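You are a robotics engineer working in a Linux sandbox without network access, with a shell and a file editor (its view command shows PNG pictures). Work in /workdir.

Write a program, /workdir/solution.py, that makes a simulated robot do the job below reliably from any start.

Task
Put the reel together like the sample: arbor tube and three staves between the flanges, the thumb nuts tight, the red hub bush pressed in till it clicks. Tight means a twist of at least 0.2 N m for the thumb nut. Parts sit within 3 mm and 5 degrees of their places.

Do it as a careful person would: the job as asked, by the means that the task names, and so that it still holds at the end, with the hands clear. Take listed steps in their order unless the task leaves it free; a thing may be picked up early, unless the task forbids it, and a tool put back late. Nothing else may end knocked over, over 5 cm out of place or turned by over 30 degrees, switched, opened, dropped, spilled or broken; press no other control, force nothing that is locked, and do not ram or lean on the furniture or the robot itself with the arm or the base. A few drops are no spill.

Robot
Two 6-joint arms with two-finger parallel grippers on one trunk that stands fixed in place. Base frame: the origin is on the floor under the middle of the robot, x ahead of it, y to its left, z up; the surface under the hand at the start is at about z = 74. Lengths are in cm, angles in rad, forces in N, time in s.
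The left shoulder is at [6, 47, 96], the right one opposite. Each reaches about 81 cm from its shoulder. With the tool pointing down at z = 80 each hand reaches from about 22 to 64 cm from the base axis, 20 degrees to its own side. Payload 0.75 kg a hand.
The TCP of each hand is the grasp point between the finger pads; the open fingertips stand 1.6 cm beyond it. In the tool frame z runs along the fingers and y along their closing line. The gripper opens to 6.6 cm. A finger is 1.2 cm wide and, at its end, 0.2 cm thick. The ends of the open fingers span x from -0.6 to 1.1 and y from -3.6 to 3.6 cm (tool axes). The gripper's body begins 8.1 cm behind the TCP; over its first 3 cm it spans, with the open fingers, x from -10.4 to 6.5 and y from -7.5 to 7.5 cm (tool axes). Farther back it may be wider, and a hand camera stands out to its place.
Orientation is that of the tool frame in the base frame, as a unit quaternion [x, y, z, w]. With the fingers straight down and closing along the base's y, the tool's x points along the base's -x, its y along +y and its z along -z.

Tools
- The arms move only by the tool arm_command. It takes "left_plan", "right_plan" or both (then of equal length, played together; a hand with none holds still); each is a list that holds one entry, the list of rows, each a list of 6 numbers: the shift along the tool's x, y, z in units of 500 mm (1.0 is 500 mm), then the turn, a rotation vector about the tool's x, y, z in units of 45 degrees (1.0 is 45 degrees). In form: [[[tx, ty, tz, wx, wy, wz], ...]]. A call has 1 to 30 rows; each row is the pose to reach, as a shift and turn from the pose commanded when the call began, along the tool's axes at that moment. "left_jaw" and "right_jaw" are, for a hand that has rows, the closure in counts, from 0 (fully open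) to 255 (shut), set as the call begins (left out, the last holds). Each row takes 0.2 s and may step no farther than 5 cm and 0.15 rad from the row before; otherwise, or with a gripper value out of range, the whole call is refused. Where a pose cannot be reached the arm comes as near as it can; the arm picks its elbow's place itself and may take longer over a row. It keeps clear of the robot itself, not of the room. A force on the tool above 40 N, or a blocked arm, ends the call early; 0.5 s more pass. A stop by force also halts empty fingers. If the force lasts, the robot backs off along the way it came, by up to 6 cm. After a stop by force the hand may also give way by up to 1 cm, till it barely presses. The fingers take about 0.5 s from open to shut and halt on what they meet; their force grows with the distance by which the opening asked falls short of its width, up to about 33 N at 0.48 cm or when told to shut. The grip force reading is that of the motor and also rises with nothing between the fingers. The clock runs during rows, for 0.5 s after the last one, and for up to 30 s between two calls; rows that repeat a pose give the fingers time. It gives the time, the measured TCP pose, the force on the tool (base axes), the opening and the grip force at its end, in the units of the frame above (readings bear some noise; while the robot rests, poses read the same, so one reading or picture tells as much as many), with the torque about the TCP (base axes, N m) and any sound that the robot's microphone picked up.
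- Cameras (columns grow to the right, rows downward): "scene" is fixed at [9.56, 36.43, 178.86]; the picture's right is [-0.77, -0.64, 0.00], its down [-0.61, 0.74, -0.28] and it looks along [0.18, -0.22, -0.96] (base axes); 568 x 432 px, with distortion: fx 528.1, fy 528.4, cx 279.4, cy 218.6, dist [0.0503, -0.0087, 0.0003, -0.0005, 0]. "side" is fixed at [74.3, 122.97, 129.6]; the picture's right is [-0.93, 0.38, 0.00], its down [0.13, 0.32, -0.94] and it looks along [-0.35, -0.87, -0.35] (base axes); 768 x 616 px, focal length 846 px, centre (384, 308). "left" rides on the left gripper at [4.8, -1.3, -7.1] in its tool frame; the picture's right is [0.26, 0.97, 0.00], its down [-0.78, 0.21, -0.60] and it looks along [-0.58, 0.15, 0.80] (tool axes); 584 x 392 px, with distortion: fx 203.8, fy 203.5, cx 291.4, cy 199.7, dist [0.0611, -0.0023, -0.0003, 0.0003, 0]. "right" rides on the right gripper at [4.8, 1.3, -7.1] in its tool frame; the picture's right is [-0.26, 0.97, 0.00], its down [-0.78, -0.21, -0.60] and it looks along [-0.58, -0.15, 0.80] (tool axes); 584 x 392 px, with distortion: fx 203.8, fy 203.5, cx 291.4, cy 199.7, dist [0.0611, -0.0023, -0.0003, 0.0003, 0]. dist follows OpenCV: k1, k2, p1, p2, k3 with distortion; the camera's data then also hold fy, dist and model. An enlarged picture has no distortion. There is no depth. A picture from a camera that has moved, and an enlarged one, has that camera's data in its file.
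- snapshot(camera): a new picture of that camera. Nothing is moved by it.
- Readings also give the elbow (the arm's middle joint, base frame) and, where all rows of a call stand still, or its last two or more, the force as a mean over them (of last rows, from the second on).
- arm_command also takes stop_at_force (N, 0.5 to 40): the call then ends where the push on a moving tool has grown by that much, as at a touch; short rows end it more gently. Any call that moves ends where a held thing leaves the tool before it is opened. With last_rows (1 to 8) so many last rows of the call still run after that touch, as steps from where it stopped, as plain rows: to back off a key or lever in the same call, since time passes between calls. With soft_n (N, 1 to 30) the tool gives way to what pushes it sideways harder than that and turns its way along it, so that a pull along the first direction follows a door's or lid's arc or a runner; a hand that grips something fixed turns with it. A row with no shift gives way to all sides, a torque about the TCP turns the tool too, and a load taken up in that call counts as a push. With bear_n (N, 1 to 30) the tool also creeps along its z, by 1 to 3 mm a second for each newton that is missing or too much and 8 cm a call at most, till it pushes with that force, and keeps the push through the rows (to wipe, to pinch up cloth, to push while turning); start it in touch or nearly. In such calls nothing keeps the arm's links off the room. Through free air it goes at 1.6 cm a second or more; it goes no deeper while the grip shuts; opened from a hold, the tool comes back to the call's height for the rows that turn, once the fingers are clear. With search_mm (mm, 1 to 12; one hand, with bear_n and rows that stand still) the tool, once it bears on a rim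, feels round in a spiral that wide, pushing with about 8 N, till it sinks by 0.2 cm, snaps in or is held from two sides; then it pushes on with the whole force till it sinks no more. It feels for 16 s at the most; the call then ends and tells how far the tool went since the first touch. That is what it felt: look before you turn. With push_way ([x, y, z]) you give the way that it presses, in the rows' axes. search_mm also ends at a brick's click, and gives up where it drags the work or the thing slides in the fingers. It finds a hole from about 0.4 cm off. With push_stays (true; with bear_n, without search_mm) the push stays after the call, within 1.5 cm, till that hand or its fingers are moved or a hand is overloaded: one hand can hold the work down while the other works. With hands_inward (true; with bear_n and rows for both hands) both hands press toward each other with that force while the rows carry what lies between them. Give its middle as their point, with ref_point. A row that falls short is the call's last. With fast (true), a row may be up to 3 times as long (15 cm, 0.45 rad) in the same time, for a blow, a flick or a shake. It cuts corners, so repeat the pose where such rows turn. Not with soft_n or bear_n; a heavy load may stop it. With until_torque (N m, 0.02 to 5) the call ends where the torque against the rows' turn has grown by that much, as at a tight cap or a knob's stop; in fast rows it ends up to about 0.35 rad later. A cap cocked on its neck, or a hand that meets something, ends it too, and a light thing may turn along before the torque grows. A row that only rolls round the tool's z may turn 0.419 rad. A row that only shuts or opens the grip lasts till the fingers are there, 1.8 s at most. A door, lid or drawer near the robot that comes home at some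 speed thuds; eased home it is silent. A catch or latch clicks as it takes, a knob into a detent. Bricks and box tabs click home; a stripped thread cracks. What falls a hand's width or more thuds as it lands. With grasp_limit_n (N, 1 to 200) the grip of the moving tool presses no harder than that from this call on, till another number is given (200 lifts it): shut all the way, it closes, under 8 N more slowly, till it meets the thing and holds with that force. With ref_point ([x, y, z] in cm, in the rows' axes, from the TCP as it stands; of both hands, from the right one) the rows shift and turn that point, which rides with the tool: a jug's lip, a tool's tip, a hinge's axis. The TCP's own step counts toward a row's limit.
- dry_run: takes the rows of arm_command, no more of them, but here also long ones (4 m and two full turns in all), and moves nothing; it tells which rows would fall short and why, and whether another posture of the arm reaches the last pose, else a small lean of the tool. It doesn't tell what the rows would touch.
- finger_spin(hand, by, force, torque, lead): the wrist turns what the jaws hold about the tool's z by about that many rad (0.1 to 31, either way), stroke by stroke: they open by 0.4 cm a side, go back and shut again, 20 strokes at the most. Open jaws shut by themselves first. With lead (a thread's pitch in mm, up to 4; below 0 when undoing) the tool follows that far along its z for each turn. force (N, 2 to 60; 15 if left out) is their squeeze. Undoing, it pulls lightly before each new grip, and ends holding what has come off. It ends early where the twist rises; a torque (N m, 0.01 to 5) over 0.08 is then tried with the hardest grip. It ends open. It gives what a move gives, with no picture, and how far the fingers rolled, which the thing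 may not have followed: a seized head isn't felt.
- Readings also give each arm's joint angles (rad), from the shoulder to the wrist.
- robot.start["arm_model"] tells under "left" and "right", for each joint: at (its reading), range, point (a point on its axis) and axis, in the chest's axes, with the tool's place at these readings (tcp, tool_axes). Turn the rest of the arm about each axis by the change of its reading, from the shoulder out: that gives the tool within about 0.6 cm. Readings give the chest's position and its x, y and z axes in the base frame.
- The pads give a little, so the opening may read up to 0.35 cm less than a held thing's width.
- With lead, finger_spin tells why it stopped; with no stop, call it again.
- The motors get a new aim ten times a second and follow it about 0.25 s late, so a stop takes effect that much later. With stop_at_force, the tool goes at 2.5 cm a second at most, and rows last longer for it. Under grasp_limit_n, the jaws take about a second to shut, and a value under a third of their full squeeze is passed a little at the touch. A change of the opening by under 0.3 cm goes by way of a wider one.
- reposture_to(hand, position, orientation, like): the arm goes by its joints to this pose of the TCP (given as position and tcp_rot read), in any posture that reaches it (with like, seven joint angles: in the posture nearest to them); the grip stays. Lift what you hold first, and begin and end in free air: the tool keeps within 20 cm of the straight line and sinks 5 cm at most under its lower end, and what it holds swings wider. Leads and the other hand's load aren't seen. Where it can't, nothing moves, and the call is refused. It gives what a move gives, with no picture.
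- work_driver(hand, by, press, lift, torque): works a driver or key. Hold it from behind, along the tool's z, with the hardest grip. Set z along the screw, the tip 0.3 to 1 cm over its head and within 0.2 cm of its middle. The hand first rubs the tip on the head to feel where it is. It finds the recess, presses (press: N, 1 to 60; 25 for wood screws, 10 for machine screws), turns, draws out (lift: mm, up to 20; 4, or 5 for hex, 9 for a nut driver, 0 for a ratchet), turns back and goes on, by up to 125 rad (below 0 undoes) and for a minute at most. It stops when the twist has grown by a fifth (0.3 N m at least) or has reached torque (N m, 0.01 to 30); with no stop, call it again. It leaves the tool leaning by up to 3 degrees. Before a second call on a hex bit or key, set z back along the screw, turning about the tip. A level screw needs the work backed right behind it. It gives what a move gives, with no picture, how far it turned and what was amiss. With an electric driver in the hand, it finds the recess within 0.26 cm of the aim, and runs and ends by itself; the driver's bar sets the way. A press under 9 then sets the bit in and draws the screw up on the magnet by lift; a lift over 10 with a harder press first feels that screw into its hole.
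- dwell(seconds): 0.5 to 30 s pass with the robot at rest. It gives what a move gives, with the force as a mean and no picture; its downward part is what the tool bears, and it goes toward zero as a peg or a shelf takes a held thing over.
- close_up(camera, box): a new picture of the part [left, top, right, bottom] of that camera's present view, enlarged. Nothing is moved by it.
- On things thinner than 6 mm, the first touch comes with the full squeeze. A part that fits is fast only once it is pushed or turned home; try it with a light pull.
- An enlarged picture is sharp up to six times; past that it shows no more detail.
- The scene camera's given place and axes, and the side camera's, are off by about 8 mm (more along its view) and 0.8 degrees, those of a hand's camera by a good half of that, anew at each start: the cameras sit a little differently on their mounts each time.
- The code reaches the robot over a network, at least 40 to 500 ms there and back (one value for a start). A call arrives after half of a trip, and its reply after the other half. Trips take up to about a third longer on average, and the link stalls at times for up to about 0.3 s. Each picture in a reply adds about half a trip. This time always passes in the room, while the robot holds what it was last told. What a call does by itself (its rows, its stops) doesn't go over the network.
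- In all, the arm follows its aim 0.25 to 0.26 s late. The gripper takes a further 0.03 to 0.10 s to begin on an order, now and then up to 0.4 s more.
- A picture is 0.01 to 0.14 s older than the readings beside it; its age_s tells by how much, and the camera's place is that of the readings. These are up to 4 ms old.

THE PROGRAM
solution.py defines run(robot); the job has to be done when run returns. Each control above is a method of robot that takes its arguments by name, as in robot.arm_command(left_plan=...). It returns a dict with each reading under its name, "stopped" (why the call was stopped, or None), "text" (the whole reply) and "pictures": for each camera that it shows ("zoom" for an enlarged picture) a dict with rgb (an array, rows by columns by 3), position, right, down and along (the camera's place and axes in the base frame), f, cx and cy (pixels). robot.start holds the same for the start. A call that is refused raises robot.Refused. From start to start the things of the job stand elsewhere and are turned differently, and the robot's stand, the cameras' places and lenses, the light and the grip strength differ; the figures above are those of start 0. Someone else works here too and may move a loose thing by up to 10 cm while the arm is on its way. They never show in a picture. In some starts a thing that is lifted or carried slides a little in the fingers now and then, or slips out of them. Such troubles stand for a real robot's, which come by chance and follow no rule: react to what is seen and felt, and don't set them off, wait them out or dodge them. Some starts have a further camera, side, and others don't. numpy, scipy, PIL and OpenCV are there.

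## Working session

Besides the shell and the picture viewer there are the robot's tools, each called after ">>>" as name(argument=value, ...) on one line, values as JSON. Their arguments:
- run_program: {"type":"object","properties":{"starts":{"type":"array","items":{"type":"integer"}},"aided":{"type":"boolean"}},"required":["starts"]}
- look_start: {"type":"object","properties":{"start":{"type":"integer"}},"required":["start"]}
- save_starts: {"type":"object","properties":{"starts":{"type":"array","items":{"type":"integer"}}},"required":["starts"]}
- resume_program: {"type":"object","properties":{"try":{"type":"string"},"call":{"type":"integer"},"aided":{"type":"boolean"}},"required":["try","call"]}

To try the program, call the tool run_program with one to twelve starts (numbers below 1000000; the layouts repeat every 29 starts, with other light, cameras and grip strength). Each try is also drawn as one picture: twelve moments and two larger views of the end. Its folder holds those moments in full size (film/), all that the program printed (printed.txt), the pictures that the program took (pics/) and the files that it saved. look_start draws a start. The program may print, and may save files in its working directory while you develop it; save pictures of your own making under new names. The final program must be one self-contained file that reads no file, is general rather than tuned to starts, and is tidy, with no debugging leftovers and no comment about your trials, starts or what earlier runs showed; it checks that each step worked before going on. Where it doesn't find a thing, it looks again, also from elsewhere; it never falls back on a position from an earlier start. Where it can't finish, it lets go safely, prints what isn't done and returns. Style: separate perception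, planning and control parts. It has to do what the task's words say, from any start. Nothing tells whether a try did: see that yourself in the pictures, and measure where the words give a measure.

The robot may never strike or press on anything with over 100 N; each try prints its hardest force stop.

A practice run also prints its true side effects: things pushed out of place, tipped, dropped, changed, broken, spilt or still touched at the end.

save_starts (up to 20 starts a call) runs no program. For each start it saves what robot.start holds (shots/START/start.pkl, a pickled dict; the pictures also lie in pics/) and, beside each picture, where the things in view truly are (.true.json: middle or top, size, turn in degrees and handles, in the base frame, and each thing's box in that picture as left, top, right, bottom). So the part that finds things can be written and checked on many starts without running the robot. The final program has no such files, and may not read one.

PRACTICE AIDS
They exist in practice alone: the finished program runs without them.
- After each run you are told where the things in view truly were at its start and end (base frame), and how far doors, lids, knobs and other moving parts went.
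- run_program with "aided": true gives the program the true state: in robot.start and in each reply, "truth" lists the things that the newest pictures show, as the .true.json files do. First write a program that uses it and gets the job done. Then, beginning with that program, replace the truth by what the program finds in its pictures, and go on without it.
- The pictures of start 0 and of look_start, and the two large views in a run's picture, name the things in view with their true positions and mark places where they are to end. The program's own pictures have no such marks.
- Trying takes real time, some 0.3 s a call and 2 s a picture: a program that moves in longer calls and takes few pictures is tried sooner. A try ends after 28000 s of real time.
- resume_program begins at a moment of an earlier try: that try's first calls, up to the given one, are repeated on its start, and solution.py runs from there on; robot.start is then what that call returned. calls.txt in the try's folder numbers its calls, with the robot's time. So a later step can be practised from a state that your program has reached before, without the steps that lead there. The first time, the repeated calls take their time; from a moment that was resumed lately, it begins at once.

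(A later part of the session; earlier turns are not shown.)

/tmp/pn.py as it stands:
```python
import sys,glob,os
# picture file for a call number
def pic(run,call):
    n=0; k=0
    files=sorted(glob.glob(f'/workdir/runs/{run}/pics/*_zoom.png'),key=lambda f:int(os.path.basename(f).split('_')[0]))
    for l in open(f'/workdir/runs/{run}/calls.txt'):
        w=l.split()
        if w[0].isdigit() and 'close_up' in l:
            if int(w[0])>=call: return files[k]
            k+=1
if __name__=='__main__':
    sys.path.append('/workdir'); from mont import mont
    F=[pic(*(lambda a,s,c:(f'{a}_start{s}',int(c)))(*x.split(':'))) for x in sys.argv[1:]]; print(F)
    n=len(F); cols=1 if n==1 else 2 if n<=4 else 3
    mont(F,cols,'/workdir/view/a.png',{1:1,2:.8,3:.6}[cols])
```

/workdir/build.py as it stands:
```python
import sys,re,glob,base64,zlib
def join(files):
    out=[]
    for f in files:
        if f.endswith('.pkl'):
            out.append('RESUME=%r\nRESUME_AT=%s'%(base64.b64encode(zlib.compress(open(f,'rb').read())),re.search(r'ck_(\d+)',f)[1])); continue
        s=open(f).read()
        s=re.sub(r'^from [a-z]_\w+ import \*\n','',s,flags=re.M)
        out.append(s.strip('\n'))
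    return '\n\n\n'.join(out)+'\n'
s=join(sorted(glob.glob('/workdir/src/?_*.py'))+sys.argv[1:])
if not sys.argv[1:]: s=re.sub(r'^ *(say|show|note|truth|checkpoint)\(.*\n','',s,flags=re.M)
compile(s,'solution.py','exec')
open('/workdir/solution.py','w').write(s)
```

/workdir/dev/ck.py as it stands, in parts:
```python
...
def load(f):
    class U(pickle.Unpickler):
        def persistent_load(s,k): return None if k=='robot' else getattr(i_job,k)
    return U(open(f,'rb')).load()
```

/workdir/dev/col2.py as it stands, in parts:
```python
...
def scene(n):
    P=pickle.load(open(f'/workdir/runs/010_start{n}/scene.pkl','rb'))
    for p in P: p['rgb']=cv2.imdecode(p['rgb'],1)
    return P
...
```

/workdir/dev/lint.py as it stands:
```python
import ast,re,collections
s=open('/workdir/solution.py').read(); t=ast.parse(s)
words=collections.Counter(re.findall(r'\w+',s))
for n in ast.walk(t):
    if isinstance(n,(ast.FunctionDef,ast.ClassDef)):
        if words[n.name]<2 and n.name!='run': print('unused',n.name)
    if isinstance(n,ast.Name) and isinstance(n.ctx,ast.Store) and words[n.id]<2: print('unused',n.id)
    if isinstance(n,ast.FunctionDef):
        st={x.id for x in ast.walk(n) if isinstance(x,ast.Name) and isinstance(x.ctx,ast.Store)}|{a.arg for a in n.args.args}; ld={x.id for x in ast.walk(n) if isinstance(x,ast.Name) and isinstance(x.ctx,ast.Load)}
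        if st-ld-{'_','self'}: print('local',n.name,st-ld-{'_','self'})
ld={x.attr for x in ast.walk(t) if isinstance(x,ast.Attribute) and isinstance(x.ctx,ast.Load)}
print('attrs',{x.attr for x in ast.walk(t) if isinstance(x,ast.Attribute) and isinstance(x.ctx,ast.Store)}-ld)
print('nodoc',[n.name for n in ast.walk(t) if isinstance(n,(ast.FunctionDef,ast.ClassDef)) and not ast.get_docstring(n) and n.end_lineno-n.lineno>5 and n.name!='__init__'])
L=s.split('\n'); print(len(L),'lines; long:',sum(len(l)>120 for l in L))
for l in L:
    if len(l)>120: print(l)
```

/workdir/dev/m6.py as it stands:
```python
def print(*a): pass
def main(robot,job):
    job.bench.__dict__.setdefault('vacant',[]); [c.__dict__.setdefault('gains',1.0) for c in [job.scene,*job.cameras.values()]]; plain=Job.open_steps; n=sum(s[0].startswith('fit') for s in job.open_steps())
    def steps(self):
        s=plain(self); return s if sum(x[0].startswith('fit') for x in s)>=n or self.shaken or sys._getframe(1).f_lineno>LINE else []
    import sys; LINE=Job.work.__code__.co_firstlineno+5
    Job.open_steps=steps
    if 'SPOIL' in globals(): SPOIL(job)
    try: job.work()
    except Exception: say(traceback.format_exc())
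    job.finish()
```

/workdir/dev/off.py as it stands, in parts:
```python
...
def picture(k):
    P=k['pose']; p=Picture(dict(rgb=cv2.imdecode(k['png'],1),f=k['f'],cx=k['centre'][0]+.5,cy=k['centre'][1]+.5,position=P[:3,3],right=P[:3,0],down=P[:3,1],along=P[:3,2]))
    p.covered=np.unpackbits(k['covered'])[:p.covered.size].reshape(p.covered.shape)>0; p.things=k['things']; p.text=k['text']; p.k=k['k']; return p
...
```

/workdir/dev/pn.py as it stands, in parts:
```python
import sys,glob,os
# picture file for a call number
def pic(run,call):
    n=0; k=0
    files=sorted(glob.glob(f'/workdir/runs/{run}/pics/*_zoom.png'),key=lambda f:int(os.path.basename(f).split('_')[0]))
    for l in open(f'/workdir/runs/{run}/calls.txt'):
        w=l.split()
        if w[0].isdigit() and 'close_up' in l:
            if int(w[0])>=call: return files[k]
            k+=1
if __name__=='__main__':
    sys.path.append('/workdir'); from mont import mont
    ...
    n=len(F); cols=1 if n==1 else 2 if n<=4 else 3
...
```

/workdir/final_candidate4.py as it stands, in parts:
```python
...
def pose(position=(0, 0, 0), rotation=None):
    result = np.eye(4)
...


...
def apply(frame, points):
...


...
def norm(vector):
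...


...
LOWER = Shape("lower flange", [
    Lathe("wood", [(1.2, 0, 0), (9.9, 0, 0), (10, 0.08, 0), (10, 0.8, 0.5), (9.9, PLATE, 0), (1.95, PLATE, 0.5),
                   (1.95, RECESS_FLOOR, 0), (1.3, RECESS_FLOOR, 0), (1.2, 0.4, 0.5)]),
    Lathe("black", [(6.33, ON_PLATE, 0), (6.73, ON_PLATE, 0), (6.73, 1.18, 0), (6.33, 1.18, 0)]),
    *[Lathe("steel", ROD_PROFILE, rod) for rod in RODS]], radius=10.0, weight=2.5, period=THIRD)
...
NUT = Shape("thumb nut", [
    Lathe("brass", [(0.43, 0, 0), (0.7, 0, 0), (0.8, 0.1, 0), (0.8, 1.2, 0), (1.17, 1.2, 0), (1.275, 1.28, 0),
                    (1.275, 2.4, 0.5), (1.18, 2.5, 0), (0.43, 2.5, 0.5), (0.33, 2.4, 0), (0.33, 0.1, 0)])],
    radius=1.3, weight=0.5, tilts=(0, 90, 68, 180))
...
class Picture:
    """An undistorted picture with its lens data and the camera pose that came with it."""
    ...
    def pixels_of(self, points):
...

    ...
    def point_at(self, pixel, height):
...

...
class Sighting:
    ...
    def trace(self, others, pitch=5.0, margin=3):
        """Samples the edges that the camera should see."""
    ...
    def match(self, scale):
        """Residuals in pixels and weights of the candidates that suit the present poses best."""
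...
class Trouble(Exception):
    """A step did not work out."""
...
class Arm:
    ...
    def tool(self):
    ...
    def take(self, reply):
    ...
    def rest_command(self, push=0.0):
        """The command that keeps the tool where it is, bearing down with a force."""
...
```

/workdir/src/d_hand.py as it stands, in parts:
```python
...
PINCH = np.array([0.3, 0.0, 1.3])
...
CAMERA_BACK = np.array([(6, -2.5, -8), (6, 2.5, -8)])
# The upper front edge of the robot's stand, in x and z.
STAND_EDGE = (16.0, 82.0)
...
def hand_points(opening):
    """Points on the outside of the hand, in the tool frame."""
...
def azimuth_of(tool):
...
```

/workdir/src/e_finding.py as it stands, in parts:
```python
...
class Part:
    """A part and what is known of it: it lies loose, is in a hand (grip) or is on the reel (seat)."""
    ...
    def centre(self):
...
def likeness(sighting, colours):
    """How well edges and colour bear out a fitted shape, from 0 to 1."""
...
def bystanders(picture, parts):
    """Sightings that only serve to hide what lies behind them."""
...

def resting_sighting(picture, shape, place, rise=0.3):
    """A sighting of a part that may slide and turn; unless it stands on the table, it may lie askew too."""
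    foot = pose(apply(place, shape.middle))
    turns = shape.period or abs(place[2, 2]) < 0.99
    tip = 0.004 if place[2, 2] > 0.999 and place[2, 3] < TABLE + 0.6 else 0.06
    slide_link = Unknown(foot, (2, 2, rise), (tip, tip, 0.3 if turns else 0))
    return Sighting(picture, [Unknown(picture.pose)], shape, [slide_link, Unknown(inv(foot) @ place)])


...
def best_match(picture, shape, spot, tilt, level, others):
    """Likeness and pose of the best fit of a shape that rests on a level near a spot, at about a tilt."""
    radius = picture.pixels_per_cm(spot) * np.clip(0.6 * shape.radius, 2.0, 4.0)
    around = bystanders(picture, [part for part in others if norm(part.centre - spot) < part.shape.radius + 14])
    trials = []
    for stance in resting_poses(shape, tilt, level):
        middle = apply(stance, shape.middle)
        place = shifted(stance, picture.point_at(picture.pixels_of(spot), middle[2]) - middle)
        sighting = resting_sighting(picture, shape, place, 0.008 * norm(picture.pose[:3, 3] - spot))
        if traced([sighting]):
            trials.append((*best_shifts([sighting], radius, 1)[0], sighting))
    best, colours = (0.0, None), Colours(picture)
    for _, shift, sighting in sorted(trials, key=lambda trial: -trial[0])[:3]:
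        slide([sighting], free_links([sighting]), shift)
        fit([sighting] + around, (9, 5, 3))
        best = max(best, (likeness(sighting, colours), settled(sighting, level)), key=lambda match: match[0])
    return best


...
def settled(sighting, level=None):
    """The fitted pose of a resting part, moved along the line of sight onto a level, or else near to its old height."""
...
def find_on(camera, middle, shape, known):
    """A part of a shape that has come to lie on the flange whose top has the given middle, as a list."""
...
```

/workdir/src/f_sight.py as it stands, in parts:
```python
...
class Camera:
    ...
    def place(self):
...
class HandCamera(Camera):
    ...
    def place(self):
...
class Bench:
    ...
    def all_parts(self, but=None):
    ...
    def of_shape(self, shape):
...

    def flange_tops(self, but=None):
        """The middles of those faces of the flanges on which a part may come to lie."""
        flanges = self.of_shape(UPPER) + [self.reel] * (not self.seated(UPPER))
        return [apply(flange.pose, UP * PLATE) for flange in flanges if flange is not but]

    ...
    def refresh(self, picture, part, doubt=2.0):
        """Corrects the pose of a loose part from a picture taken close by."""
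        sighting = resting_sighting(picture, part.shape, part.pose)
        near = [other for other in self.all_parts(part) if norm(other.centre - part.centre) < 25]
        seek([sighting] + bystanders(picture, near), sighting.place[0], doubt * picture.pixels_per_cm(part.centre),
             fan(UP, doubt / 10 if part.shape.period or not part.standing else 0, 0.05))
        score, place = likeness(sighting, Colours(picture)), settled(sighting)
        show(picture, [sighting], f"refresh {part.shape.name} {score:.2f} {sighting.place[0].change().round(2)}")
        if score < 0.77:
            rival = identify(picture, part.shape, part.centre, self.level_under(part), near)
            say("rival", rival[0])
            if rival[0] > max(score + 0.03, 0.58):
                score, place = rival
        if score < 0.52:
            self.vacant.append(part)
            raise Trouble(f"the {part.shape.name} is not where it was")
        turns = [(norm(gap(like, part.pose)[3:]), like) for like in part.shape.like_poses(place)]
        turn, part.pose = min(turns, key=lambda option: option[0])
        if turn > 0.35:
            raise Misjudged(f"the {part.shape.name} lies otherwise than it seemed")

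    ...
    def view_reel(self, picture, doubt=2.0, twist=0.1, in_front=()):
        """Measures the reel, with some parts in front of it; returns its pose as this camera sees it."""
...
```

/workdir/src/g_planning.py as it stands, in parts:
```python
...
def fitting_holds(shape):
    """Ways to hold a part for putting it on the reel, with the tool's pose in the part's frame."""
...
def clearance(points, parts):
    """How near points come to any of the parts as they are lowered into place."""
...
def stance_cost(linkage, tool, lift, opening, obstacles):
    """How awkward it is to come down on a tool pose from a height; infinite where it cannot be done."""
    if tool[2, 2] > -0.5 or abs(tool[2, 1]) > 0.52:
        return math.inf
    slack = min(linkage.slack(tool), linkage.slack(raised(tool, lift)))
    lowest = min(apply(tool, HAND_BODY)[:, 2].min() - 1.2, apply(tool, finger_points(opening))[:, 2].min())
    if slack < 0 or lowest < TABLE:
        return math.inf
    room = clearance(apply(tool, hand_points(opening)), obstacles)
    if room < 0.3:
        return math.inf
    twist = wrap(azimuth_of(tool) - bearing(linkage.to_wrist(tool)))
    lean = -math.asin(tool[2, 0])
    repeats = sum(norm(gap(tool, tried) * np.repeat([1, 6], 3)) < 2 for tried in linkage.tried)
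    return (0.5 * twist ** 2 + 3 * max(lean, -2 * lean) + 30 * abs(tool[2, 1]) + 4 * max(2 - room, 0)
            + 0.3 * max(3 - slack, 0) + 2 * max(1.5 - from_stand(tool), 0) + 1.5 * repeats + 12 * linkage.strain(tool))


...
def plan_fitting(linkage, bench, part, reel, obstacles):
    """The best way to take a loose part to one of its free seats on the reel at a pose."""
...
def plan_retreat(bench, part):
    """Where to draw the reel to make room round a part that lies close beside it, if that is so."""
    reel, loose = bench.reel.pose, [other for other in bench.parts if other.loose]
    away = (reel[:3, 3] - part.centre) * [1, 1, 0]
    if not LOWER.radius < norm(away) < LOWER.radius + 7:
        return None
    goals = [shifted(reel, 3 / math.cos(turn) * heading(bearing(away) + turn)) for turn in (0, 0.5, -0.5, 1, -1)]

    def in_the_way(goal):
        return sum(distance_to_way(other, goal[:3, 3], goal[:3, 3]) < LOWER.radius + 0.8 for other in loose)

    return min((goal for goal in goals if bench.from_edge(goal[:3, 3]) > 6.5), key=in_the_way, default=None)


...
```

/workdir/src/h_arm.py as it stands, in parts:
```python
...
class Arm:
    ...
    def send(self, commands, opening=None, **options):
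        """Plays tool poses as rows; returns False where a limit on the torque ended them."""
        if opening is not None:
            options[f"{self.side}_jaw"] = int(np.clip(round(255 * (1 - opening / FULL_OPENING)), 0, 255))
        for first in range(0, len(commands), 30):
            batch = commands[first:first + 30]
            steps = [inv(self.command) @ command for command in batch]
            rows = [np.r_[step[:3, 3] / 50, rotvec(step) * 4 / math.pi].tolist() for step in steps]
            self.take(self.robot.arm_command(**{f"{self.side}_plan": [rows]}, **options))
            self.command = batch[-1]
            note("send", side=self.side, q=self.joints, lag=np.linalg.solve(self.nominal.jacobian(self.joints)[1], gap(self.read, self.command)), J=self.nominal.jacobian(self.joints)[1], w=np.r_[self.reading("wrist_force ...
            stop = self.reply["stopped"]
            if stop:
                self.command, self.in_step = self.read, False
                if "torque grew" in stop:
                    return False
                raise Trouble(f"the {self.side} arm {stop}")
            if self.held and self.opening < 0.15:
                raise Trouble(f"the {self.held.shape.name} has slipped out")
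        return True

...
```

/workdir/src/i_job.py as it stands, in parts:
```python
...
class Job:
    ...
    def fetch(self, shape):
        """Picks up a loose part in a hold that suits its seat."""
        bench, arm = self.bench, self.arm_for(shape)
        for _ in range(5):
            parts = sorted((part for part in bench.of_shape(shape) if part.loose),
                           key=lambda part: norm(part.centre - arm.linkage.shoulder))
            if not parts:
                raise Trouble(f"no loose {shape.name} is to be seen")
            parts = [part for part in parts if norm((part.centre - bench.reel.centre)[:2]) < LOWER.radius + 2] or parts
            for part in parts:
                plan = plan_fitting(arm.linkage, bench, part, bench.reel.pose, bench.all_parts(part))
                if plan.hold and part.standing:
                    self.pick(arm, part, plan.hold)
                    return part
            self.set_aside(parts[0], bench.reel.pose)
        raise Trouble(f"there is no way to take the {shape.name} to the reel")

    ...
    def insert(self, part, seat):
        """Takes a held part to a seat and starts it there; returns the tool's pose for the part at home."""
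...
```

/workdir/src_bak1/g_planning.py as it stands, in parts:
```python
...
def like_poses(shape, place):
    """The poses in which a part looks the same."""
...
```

View /workdir/view/a.png

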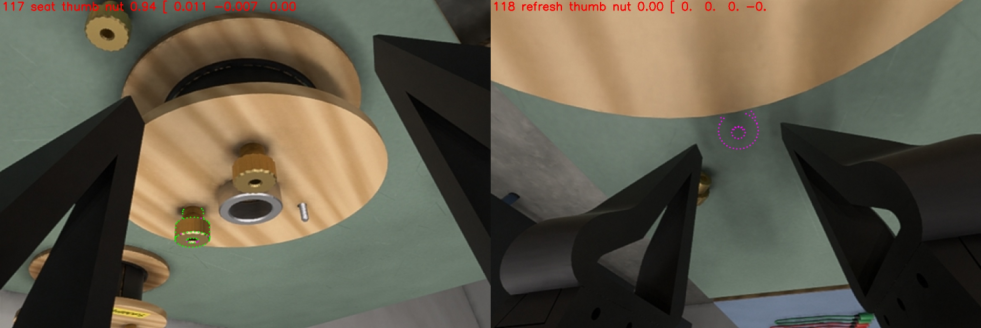

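```bash
cd /workdir && cat > /tmp/e.py <<'E'
import sys; sys.path.insert(0,'/workdir'); from sub import *
sub('src/d_hand.py','''# The upper front edge''','''LINE_OF_SIGHT = np.linspace(PINCH, (4.8, 0, -7.1), 9)[2:]
# The upper front edge''')
sub('src/g_planning.py','''    return (0.5 * twist ** 2 + 3 * max(lean, -2 * lean) + 30 * abs(tool[2, 1]) + 4 * max(2 - room, 0)
''','''    blind = max(1.2 - clearance(apply(tool, LINE_OF_SIGHT), obstacles), 0)
    return (0.5 * twist ** 2 + 3 * max(lean, -2 * lean) + 30 * abs(tool[2, 1]) + 4 * max(2 - room, 0) + 8 * blind
''')
sub('src/e_finding.py','''def resting_sighting(''','''def mostly_hidden(picture, part, others):
    """Tells whether other parts should hide most of a part's edges in a picture."""
    own, *rest = bystanders(picture, [part] + others)
    own.trace([own])
    whole = len(own.edges)
    own.trace([own] + rest)
    return len(own.edges) < 0.35 * whole


def already_known(picture, part, others):
    """Tells whether a part lines up, in a picture, with another of its shape."""
    return any(norm(picture.point_at(picture.pixels_of(other.centre), part.centre[2]) - part.centre) < 1.3
               for other in others if other.shape is part.shape)


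def resting_sighting(''')
sub('src/e_finding.py','''        best = max(best, (likeness(sighting, colours), settled(sighting, level)), key=lambda match: match[0])
''','''        score, place = likeness(sighting, colours), settled(sighting, level)
        if score > best[0] and not already_known(picture, Part(shape, place), others):
            best = (score, place)
''')
sub('src/f_sight.py','''        """Corrects the pose of a loose part from a picture taken close by."""
        sighting = resting_sighting(picture, part.shape, part.pose)
        near = [other for other in self.all_parts(part) if norm(other.centre - part.centre) < 25]
''','''        """Corrects the pose of a loose part from a picture taken close by, unless others hide it."""
        near = [other for other in self.all_parts(part) if norm(other.centre - part.centre) < 25]
        if mostly_hidden(picture, part, near):
            say("HIDDEN", part.shape.name)
            return
        sighting = resting_sighting(picture, part.shape, part.pose)
''')
E
python /tmp/e.py; cat > /tmp/t.py <<'E'
import sys; sys.path+=['/workdir/dev','/workdir/src','/workdir']
from ck import *
import json,time,g_planning
from pn import pic
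job=load('/workdir/runs/053_start318/ck_438.pkl'); b=job.bench; L=job.right.linkage
nut=[p for p in b.of_shape(NUT) if p.loose][0]
for los in (LINE_OF_SIGHT+[0,0,-50],LINE_OF_SIGHT):
    g_planning.LINE_OF_SIGHT=los
    t=time.time(); pl=plan_fitting(L,b,nut,b.reel.pose,b.all_parts(nut)); T=nut.pose@pl.hold.tool
    print(round(pl.cost,1),round(azimuth_of(T),2),clearance(apply(T,hand_points(pl.hold.opening)),b.all_parts(nut)),clearance(apply(T,LINE_OF_SIGHT),b.all_parts(nut)),time.time()-t)
h=fitting_holds(NUT)[0]
for like in NUT.like_poses(nut.pose):
    T=like@h.tool; print(round(azimuth_of(T),2),round(stance_cost(L,T,4,h.opening,b.all_parts(nut)),1),round(clearance(apply(T,hand_points(h.opening)),b.all_parts(nut)),2),end=' | ')
class Cam:
    def __init__(s,calls): s.c=calls
    def shoot(s,*a):
        f=pic('052_start318',s.c.pop(0) if len(s.c)>1 else s.c[0])[:-4]
        d=json.load(open(f+'.json')); d['rgb']=cv2.imread(f+'.png')[...,::-1]
        p=Picture(d,job.scene.gains); p.pose=job.scene.place(); return p
b.parts.remove(nut); b.view_reel(Cam([410]).shoot(),2,0.3)
print(find_on(Cam([411,412,413]),b.flange_tops()[0],NUT,b.all_parts()))
E
python /tmp/t.py
```

```text
8.7 -1.57 0.4519938684788585 0.0 0.05959343910217285
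18.3 -1.57 0.4519938684788585 0.0 0.05870699882507324
-0.0 inf 0.0 | 0.26 inf 0.0 | 0.52 inf 0.0 | 0.79 inf 0.0 | 1.05 inf 0.0 | 1.31 inf 0.0 | 1.57 inf 0.0 | 1.83 inf 0.0 | 2.09 inf 0.0 | 2.36 inf 0.0 | 2.62 inf 0.0 | 2.88 inf 0.0 | 3.14 inf 0.0 | -2.88 inf 0.0 | -2.62 inf 0.0 | -2.36 inf 0.0 | -2.09 inf 0.0 | -1.83 inf 0.16 | -1.57 18.3 0.45 | -1.31 inf 0.0 | -1.05 inf 0.0 | -0.79 inf 0.0 | -0.52 inf 0.0 | -0.26 inf 0.0 | find_on thumb nut [39. -9. 83.] 0.49
find_on thumb nut [ 37. -11.  83.] 0.0
find_on thumb nut [45. -9. 83.] 0.0
find_on thumb nut [42. -8. 83.] 0.52
[]
```

```bash
cd /workdir && cat > /tmp/e.py <<'E'
import sys; sys.path.insert(0,'/workdir'); from sub import *
sub('src/i_job.py','''        """Picks up a loose part in a hold that suits its seat."""''','''        """Picks up a loose part in a hold that suits its seat; those close to the reel go first, before it grows."""''')
sub('src/i_job.py','''                           key=lambda part: norm(part.centre - arm.linkage.shoulder))
''','''                           key=lambda part: (min(bench.from_reel(part), 6), norm(part.centre - arm.linkage.shoulder)))
''')
sub('src/i_job.py','if norm((part.centre - bench.reel.centre)[:2]) < LOWER.radius + 2] or parts','if bench.from_reel(part) < 2] or parts')
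sub('src/f_sight.py','''    def flange_tops(self''','''    def from_reel(self, part):
        return norm((part.centre - self.reel.centre)[:2]) - LOWER.radius

    def flange_tops(self''')
sub('src/g_planning.py','if not LOWER.radius < norm(away) < LOWER.radius + 7:','if not 0 < bench.from_reel(part) < 7:')
sub('src/h_arm.py','raise Trouble(f"the {self.side} arm {stop}")','raise Trouble(f"a move {stop}")')
E
python /tmp/e.py; python build.py && python dev/lint.py | tail -1; python build.py dev/devkit.py dev/m6.py runs/053_start318/ck_438.pkl
```

```text
2305 lines; long: 0
```

>>> resume_program(try="053_start318", call=438, aided=true)

```text
start 318: the program ran to its end; ended at 1123 s after 113 calls; force stops 0; side effects: none; picture: runs/054_start318/film.png
truly, at the start (base frame, cm): lower reel flange middle [51.6, -2.0, 78.6], turned -95.0 degrees; arbor tube middle [27.5, -16.1, 77.6], turned -114.0 degrees; upper reel flange middle [50.0, 26.3, 75.3], turned -50.0 degrees; barrel stave middle [51.5, -17.5, 77.0], turned -85.0 degrees; barrel stave middle [47.4, -26.2, 77.0], turned -121.0 degrees; barrel stave middle [39.2, -38.6, 77.0], turned -76.0 degrees; hub bush middle [28.3, 17.5, 75.2], turned -61.0 degrees; thumb nut middle [37.3, -22.3, 75.2], turned -110.0 degrees; thumb nut middle [31.3, -27.2, 75.2], turned -66.0 degrees; thumb nut middle [25.5, -24.1, 75.2], turned -110.0 degrees
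truly, at the end (base frame, cm): lower reel flange middle [38.2, -9.9, 78.6], turned -103.0 degrees; arbor tube middle [38.2, -9.9, 78.0], turned -128.0 degrees; upper reel flange middle [38.3, -9.9, 82.1], turned -104.0 degrees; barrel stave middle [36.9, -5.5, 77.9], turned 105.0 degrees; barrel stave middle [35.1, -13.2, 77.9], turned -134.0 degrees; barrel stave middle [42.6, -10.9, 77.9], turned -13.0 degrees; hub bush middle [28.3, 17.5, 75.2], turned -61.0 degrees; thumb nut middle [36.8, -5.1, 83.0], turned -94.0 degrees; thumb nut middle [43.1, -11.1, 83.0], turned -72.0 degrees; thumb nut middle [34.8, -13.6, 83.0], turned -120.0 degrees
```

```bash
cd /workdir && cp final_candidate4.py solution.py; ./L | cut -c1-130 | grep -v "reel 0\|centre\|stroke" | head -30
```

```text
/workdir/runs/054_start318
[439] CHECKPOINT 4 False
[442] v1 refresh thumb nut 0.00 [ 0. 0. 0. -0. -0. -0.]
[442] rival 0.0
[442] TROUBLE the thumb nut is not where it was
[443] CHECKPOINT 4 True
[452] v5 seat thumb nut 0.93 [ 0.055 -0.034 -0.009 0.005 0.004 0. ] gain 0.38
[453] v7 seat thumb nut 0.92 [ 0.053 -0.015 -0.006 0.003 0.005 0. ] gain 0.41
[454] find hub bush [28. 17. 75.] 0.92 0.0
[455] find thumb nut [ 33. -27. 75.] 0.78 0.0
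[456] find thumb nut [77. 11. 75.] 0.42 1.19
[457] find thumb nut [79. 11. 75.] 0.39 1.66
[457] STOCK [('ange', 38.7, -8.8, 74.7, 0.0), (' nut', 35.1, -12.4, 83.3, 0.0), (' nut', 43.4, -10.1, 83.3, 0.01), ('bush', 28.6, 
[457] TRUE lower [38.3, -9.1, 78.6] -105.0 ; tube [38.3, -9.0, 78.0] -129.0 ; upper [38.4, -9.0, 82.1] -105.0 ; stave [37.2, -4.6,
[459] v8 refresh thumb nut 0.82 [ 0.11 0.05 0.07 0. -0. 0. ]
[462] v9 refresh thumb nut 0.86 [-0.12 -0.01 0.15 0. -0. -0. ]
[466] grasp miss [-0.01 0. 0.01]
[467] width 2.48 2.55 33.2
[470] v11 grip 0.82 [-0.08 -0. 0.018 0.001 0.006 -0. ]
[472] v13 grip 0.78 [ 0.006 0.004 -0.016 0.001 -0.004 0. ]
[476] over [-0. -0.01 -0.37]
[477] down [0.08 0.09 0.66] [-3.2, -2.7, -1.3]
[478] v15 grip 0.81 [-0.033 -0.02 0.029 0.001 -0.022 -0. ]
[478] seen thumb nut [-0.11 -0.09 -0.67] [ 0.013 -0.008 0.004]
[544] STOP arm_command stopped in row 4 (right hand): the torque grew by the amount asked; the commanded pose is now the measured 
[545] sync right True [-0. 0. 0. -0. -0. 0.]
[550] v25 seat thumb nut 0.96 [-0.004 -0.011 -0.022 -0.002 0.001 0. ] gain 0.55
[550] TRUE lower [38.2, -9.9, 78.6] -103.0 ; nut [36.8, -5.1, 83.0] -94.0 ; nut [43.1, -11.1, 83.0] -72.0 ; nut [34.8, -13.6, 83.0
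[551] RESULT ['fasten the thumb nut', 'fasten the thumb nut', 'fasten the thumb nut', 'fit the hub bush']
```

```bash
cd /workdir && cat > dev/sp_sync.py <<'E'
def SPOIL(job):
    r=job.robot.dwell(seconds=0.5)
    for arm in job.arms: arm.take(r); arm.in_step=False; arm.command=arm.rest_command()
    job.shaken=True
E
python build.py dev/devkit.py dev/m6.py dev/sp_sync.py runs/053_start318/ck_438.pkl
```

```text
(no output)
```

>>> resume_program(try="052_start318", call=400)

```text
start 318: the program ran to its end; ended at 1054 s after 100 calls; force stops 0; side effects: none; picture: runs/055_start318/film.png
truly, at the start (base frame, cm): lower reel flange middle [51.6, -2.0, 78.6], turned -95.0 degrees; arbor tube middle [27.5, -16.1, 77.6], turned -114.0 degrees; upper reel flange middle [50.0, 26.3, 75.3], turned -50.0 degrees; barrel stave middle [51.5, -17.5, 77.0], turned -85.0 degrees; barrel stave middle [47.4, -26.2, 77.0], turned -121.0 degrees; barrel stave middle [39.2, -38.6, 77.0], turned -76.0 degrees; hub bush middle [28.3, 17.5, 75.2], turned -61.0 degrees; thumb nut middle [37.3, -22.3, 75.2], turned -110.0 degrees; thumb nut middle [31.3, -27.2, 75.2], turned -66.0 degrees; thumb nut middle [25.5, -24.1, 75.2], turned -110.0 degrees
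truly, at the end (base frame, cm): lower reel flange middle [38.8, -9.6, 78.6], turned -103.0 degrees; arbor tube middle [38.7, -9.5, 78.0], turned -126.0 degrees; upper reel flange middle [38.8, -9.6, 82.1], turned -103.0 degrees; barrel stave middle [37.4, -5.2, 77.9], turned 107.0 degrees; barrel stave middle [35.7, -13.0, 77.9], turned -133.0 degrees; barrel stave middle [43.3, -10.6, 77.9], turned -12.0 degrees; hub bush middle [28.3, 17.5, 75.2], turned -61.0 degrees; thumb nut middle [37.3, -4.8, 83.0], turned 20.0 degrees; thumb nut middle [43.6, -10.7, 83.0], turned -81.0 degrees; thumb nut middle [35.4, -13.3, 83.0], turned -90.0 degrees
```

```bash
cd /workdir && cp final_candidate4.py solution.py; ./L | cut -c1-130 | grep -v "reel 0\|centre\|stroke\|find\|grip" | head -30
```

```text
/workdir/runs/055_start318
[440] CHECKPOINT 4 True
[444] v4 seat thumb nut 0.93 [ 0.029 -0. -0.017 0.005 0.004 0. ] gain 0.37
[445] v6 seat thumb nut 0.93 [ 0.024 -0.009 -0.031 0.005 0.004 -0. ] gain 0.30
[447] STOCK [('ange', 39.3, -8.6, 74.7, 0.0), (' nut', 35.8, -12.1, 83.3, 0.0), (' nut', 44.1, -9.9, 83.3, 0.01), ('bush', 28.6, 1
[448] sync right True [0.01 0.04 0.01 0. 0. 0. ]
[451] v7 refresh thumb nut 0.81 [ 0.17 0.01 0.08 -0. -0. -0. ]
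[454] HIDDEN thumb nut
[455] grasp miss [-0.03 -0.05 -0.08]
[456] width 2.47 2.55 33.3
[465] over [ 0.03 0.01 -0.31]
[466] down [-0. 0.02 0.56] [0.4, 0.0, -1.2]
[467] seen thumb nut [-0.05 -0.06 -0.59] [ 0.002 -0.005 0.002]
[531] STOP arm_command stopped in row 4 (right hand): the torque grew by the amount asked; the commanded pose is now the measured 
[532] sync right True [-0. -0. -0. 0. -0. 0.]
[537] v23 seat thumb nut 0.92 [ 0.002 -0.01 -0.016 -0.002 0. -0. ] gain 0.50
[538] RESULT ['fasten the thumb nut', 'fasten the thumb nut', 'fasten the thumb nut', 'fit the hub bush']
```

```bash
cd /workdir && python build.py && python dev/lint.py; cp solution.py final_candidate5.py; wc -l solution.py; diff final_candidate4.py final_candidate5.py
```

```text
local hides {'eye'}
local hides {'eye'}
attrs set()
nodoc ['edges']
2305 lines; long: 0
2304 solution.py
666a667
> LINE_OF_SIGHT = np.linspace(PINCH, (4.8, 0, -7.1), 9)[2:]
933a935,949
> def mostly_hidden(picture, part, others):
>     """Tells whether other parts should hide most of a part's edges in a picture."""
>     own, *rest = bystanders(picture, [part] + others)
>     own.trace([own])
>     whole = len(own.edges)
>     own.trace([own] + rest)
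>     return len(own.edges) < 0.35 * whole
> 
> 
> def already_known(picture, part, others):
>     """Tells whether a part lines up, in a picture, with another of its shape."""
>     return any(norm(picture.point_at(picture.pixels_of(other.centre), part.centre[2]) - part.centre) < 1.3
>                for other in others if other.shape is part.shape)
> 
> 
965c981,983
<         best = max(best, (likeness(sighting, colours), settled(sighting, level)), key=lambda match: match[0])
---
>         score, place = likeness(sighting, colours), settled(sighting, level)
>         if score > best[0] and not already_known(picture, Part(shape, place), others):
>             best = (score, place)
1221a1240,1242
>     def from_reel(self, part):
>         return norm((part.centre - self.reel.centre)[:2]) - LOWER.radius
> 
1279,1280c1300
<         """Corrects the pose of a loose part from a picture taken close by."""
<         sighting = resting_sighting(picture, part.shape, part.pose)
---
>         """Corrects the pose of a loose part from a picture taken close by, unless others hide it."""
1281a1302,1304
>         if mostly_hidden(picture, part, near):
>             return
>         sighting = resting_sighting(picture, part.shape, part.pose)
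1461c1484,1485
<     return (0.5 * twist ** 2 + 3 * max(lean, -2 * lean) + 30 * abs(tool[2, 1]) + 4 * max(2 - room, 0)
---
>     blind = max(1.2 - clearance(apply(tool, LINE_OF_SIGHT), obstacles), 0)
>     return (0.5 * twist ** 2 + 3 * max(lean, -2 * lean) + 30 * abs(tool[2, 1]) + 4 * max(2 - room, 0) + 8 * blind
1531c1555
<     if not LOWER.radius < norm(away) < LOWER.radius + 7:
---
>     if not 0 < bench.from_reel(part) < 7:
1730c1754
<                 raise Trouble(f"the {self.side} arm {stop}")
---
>                 raise Trouble(f"a move {stop}")
2038c2062
<         """Picks up a loose part in a hold that suits its seat."""
---
>         """Picks up a loose part in a hold that suits its seat; those close to the reel go first, before it grows."""
2042c2066
<                            key=lambda part: norm(part.centre - arm.linkage.shoulder))
---
>                            key=lambda part: (min(bench.from_reel(part), 6), norm(part.centre - arm.linkage.shoulder)))
2045c2069
<             parts = [part for part in parts if norm((part.centre - bench.reel.centre)[:2]) < LOWER.radius + 2] or parts
---
>             parts = [part for part in parts if bench.from_reel(part) < 2] or parts
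```

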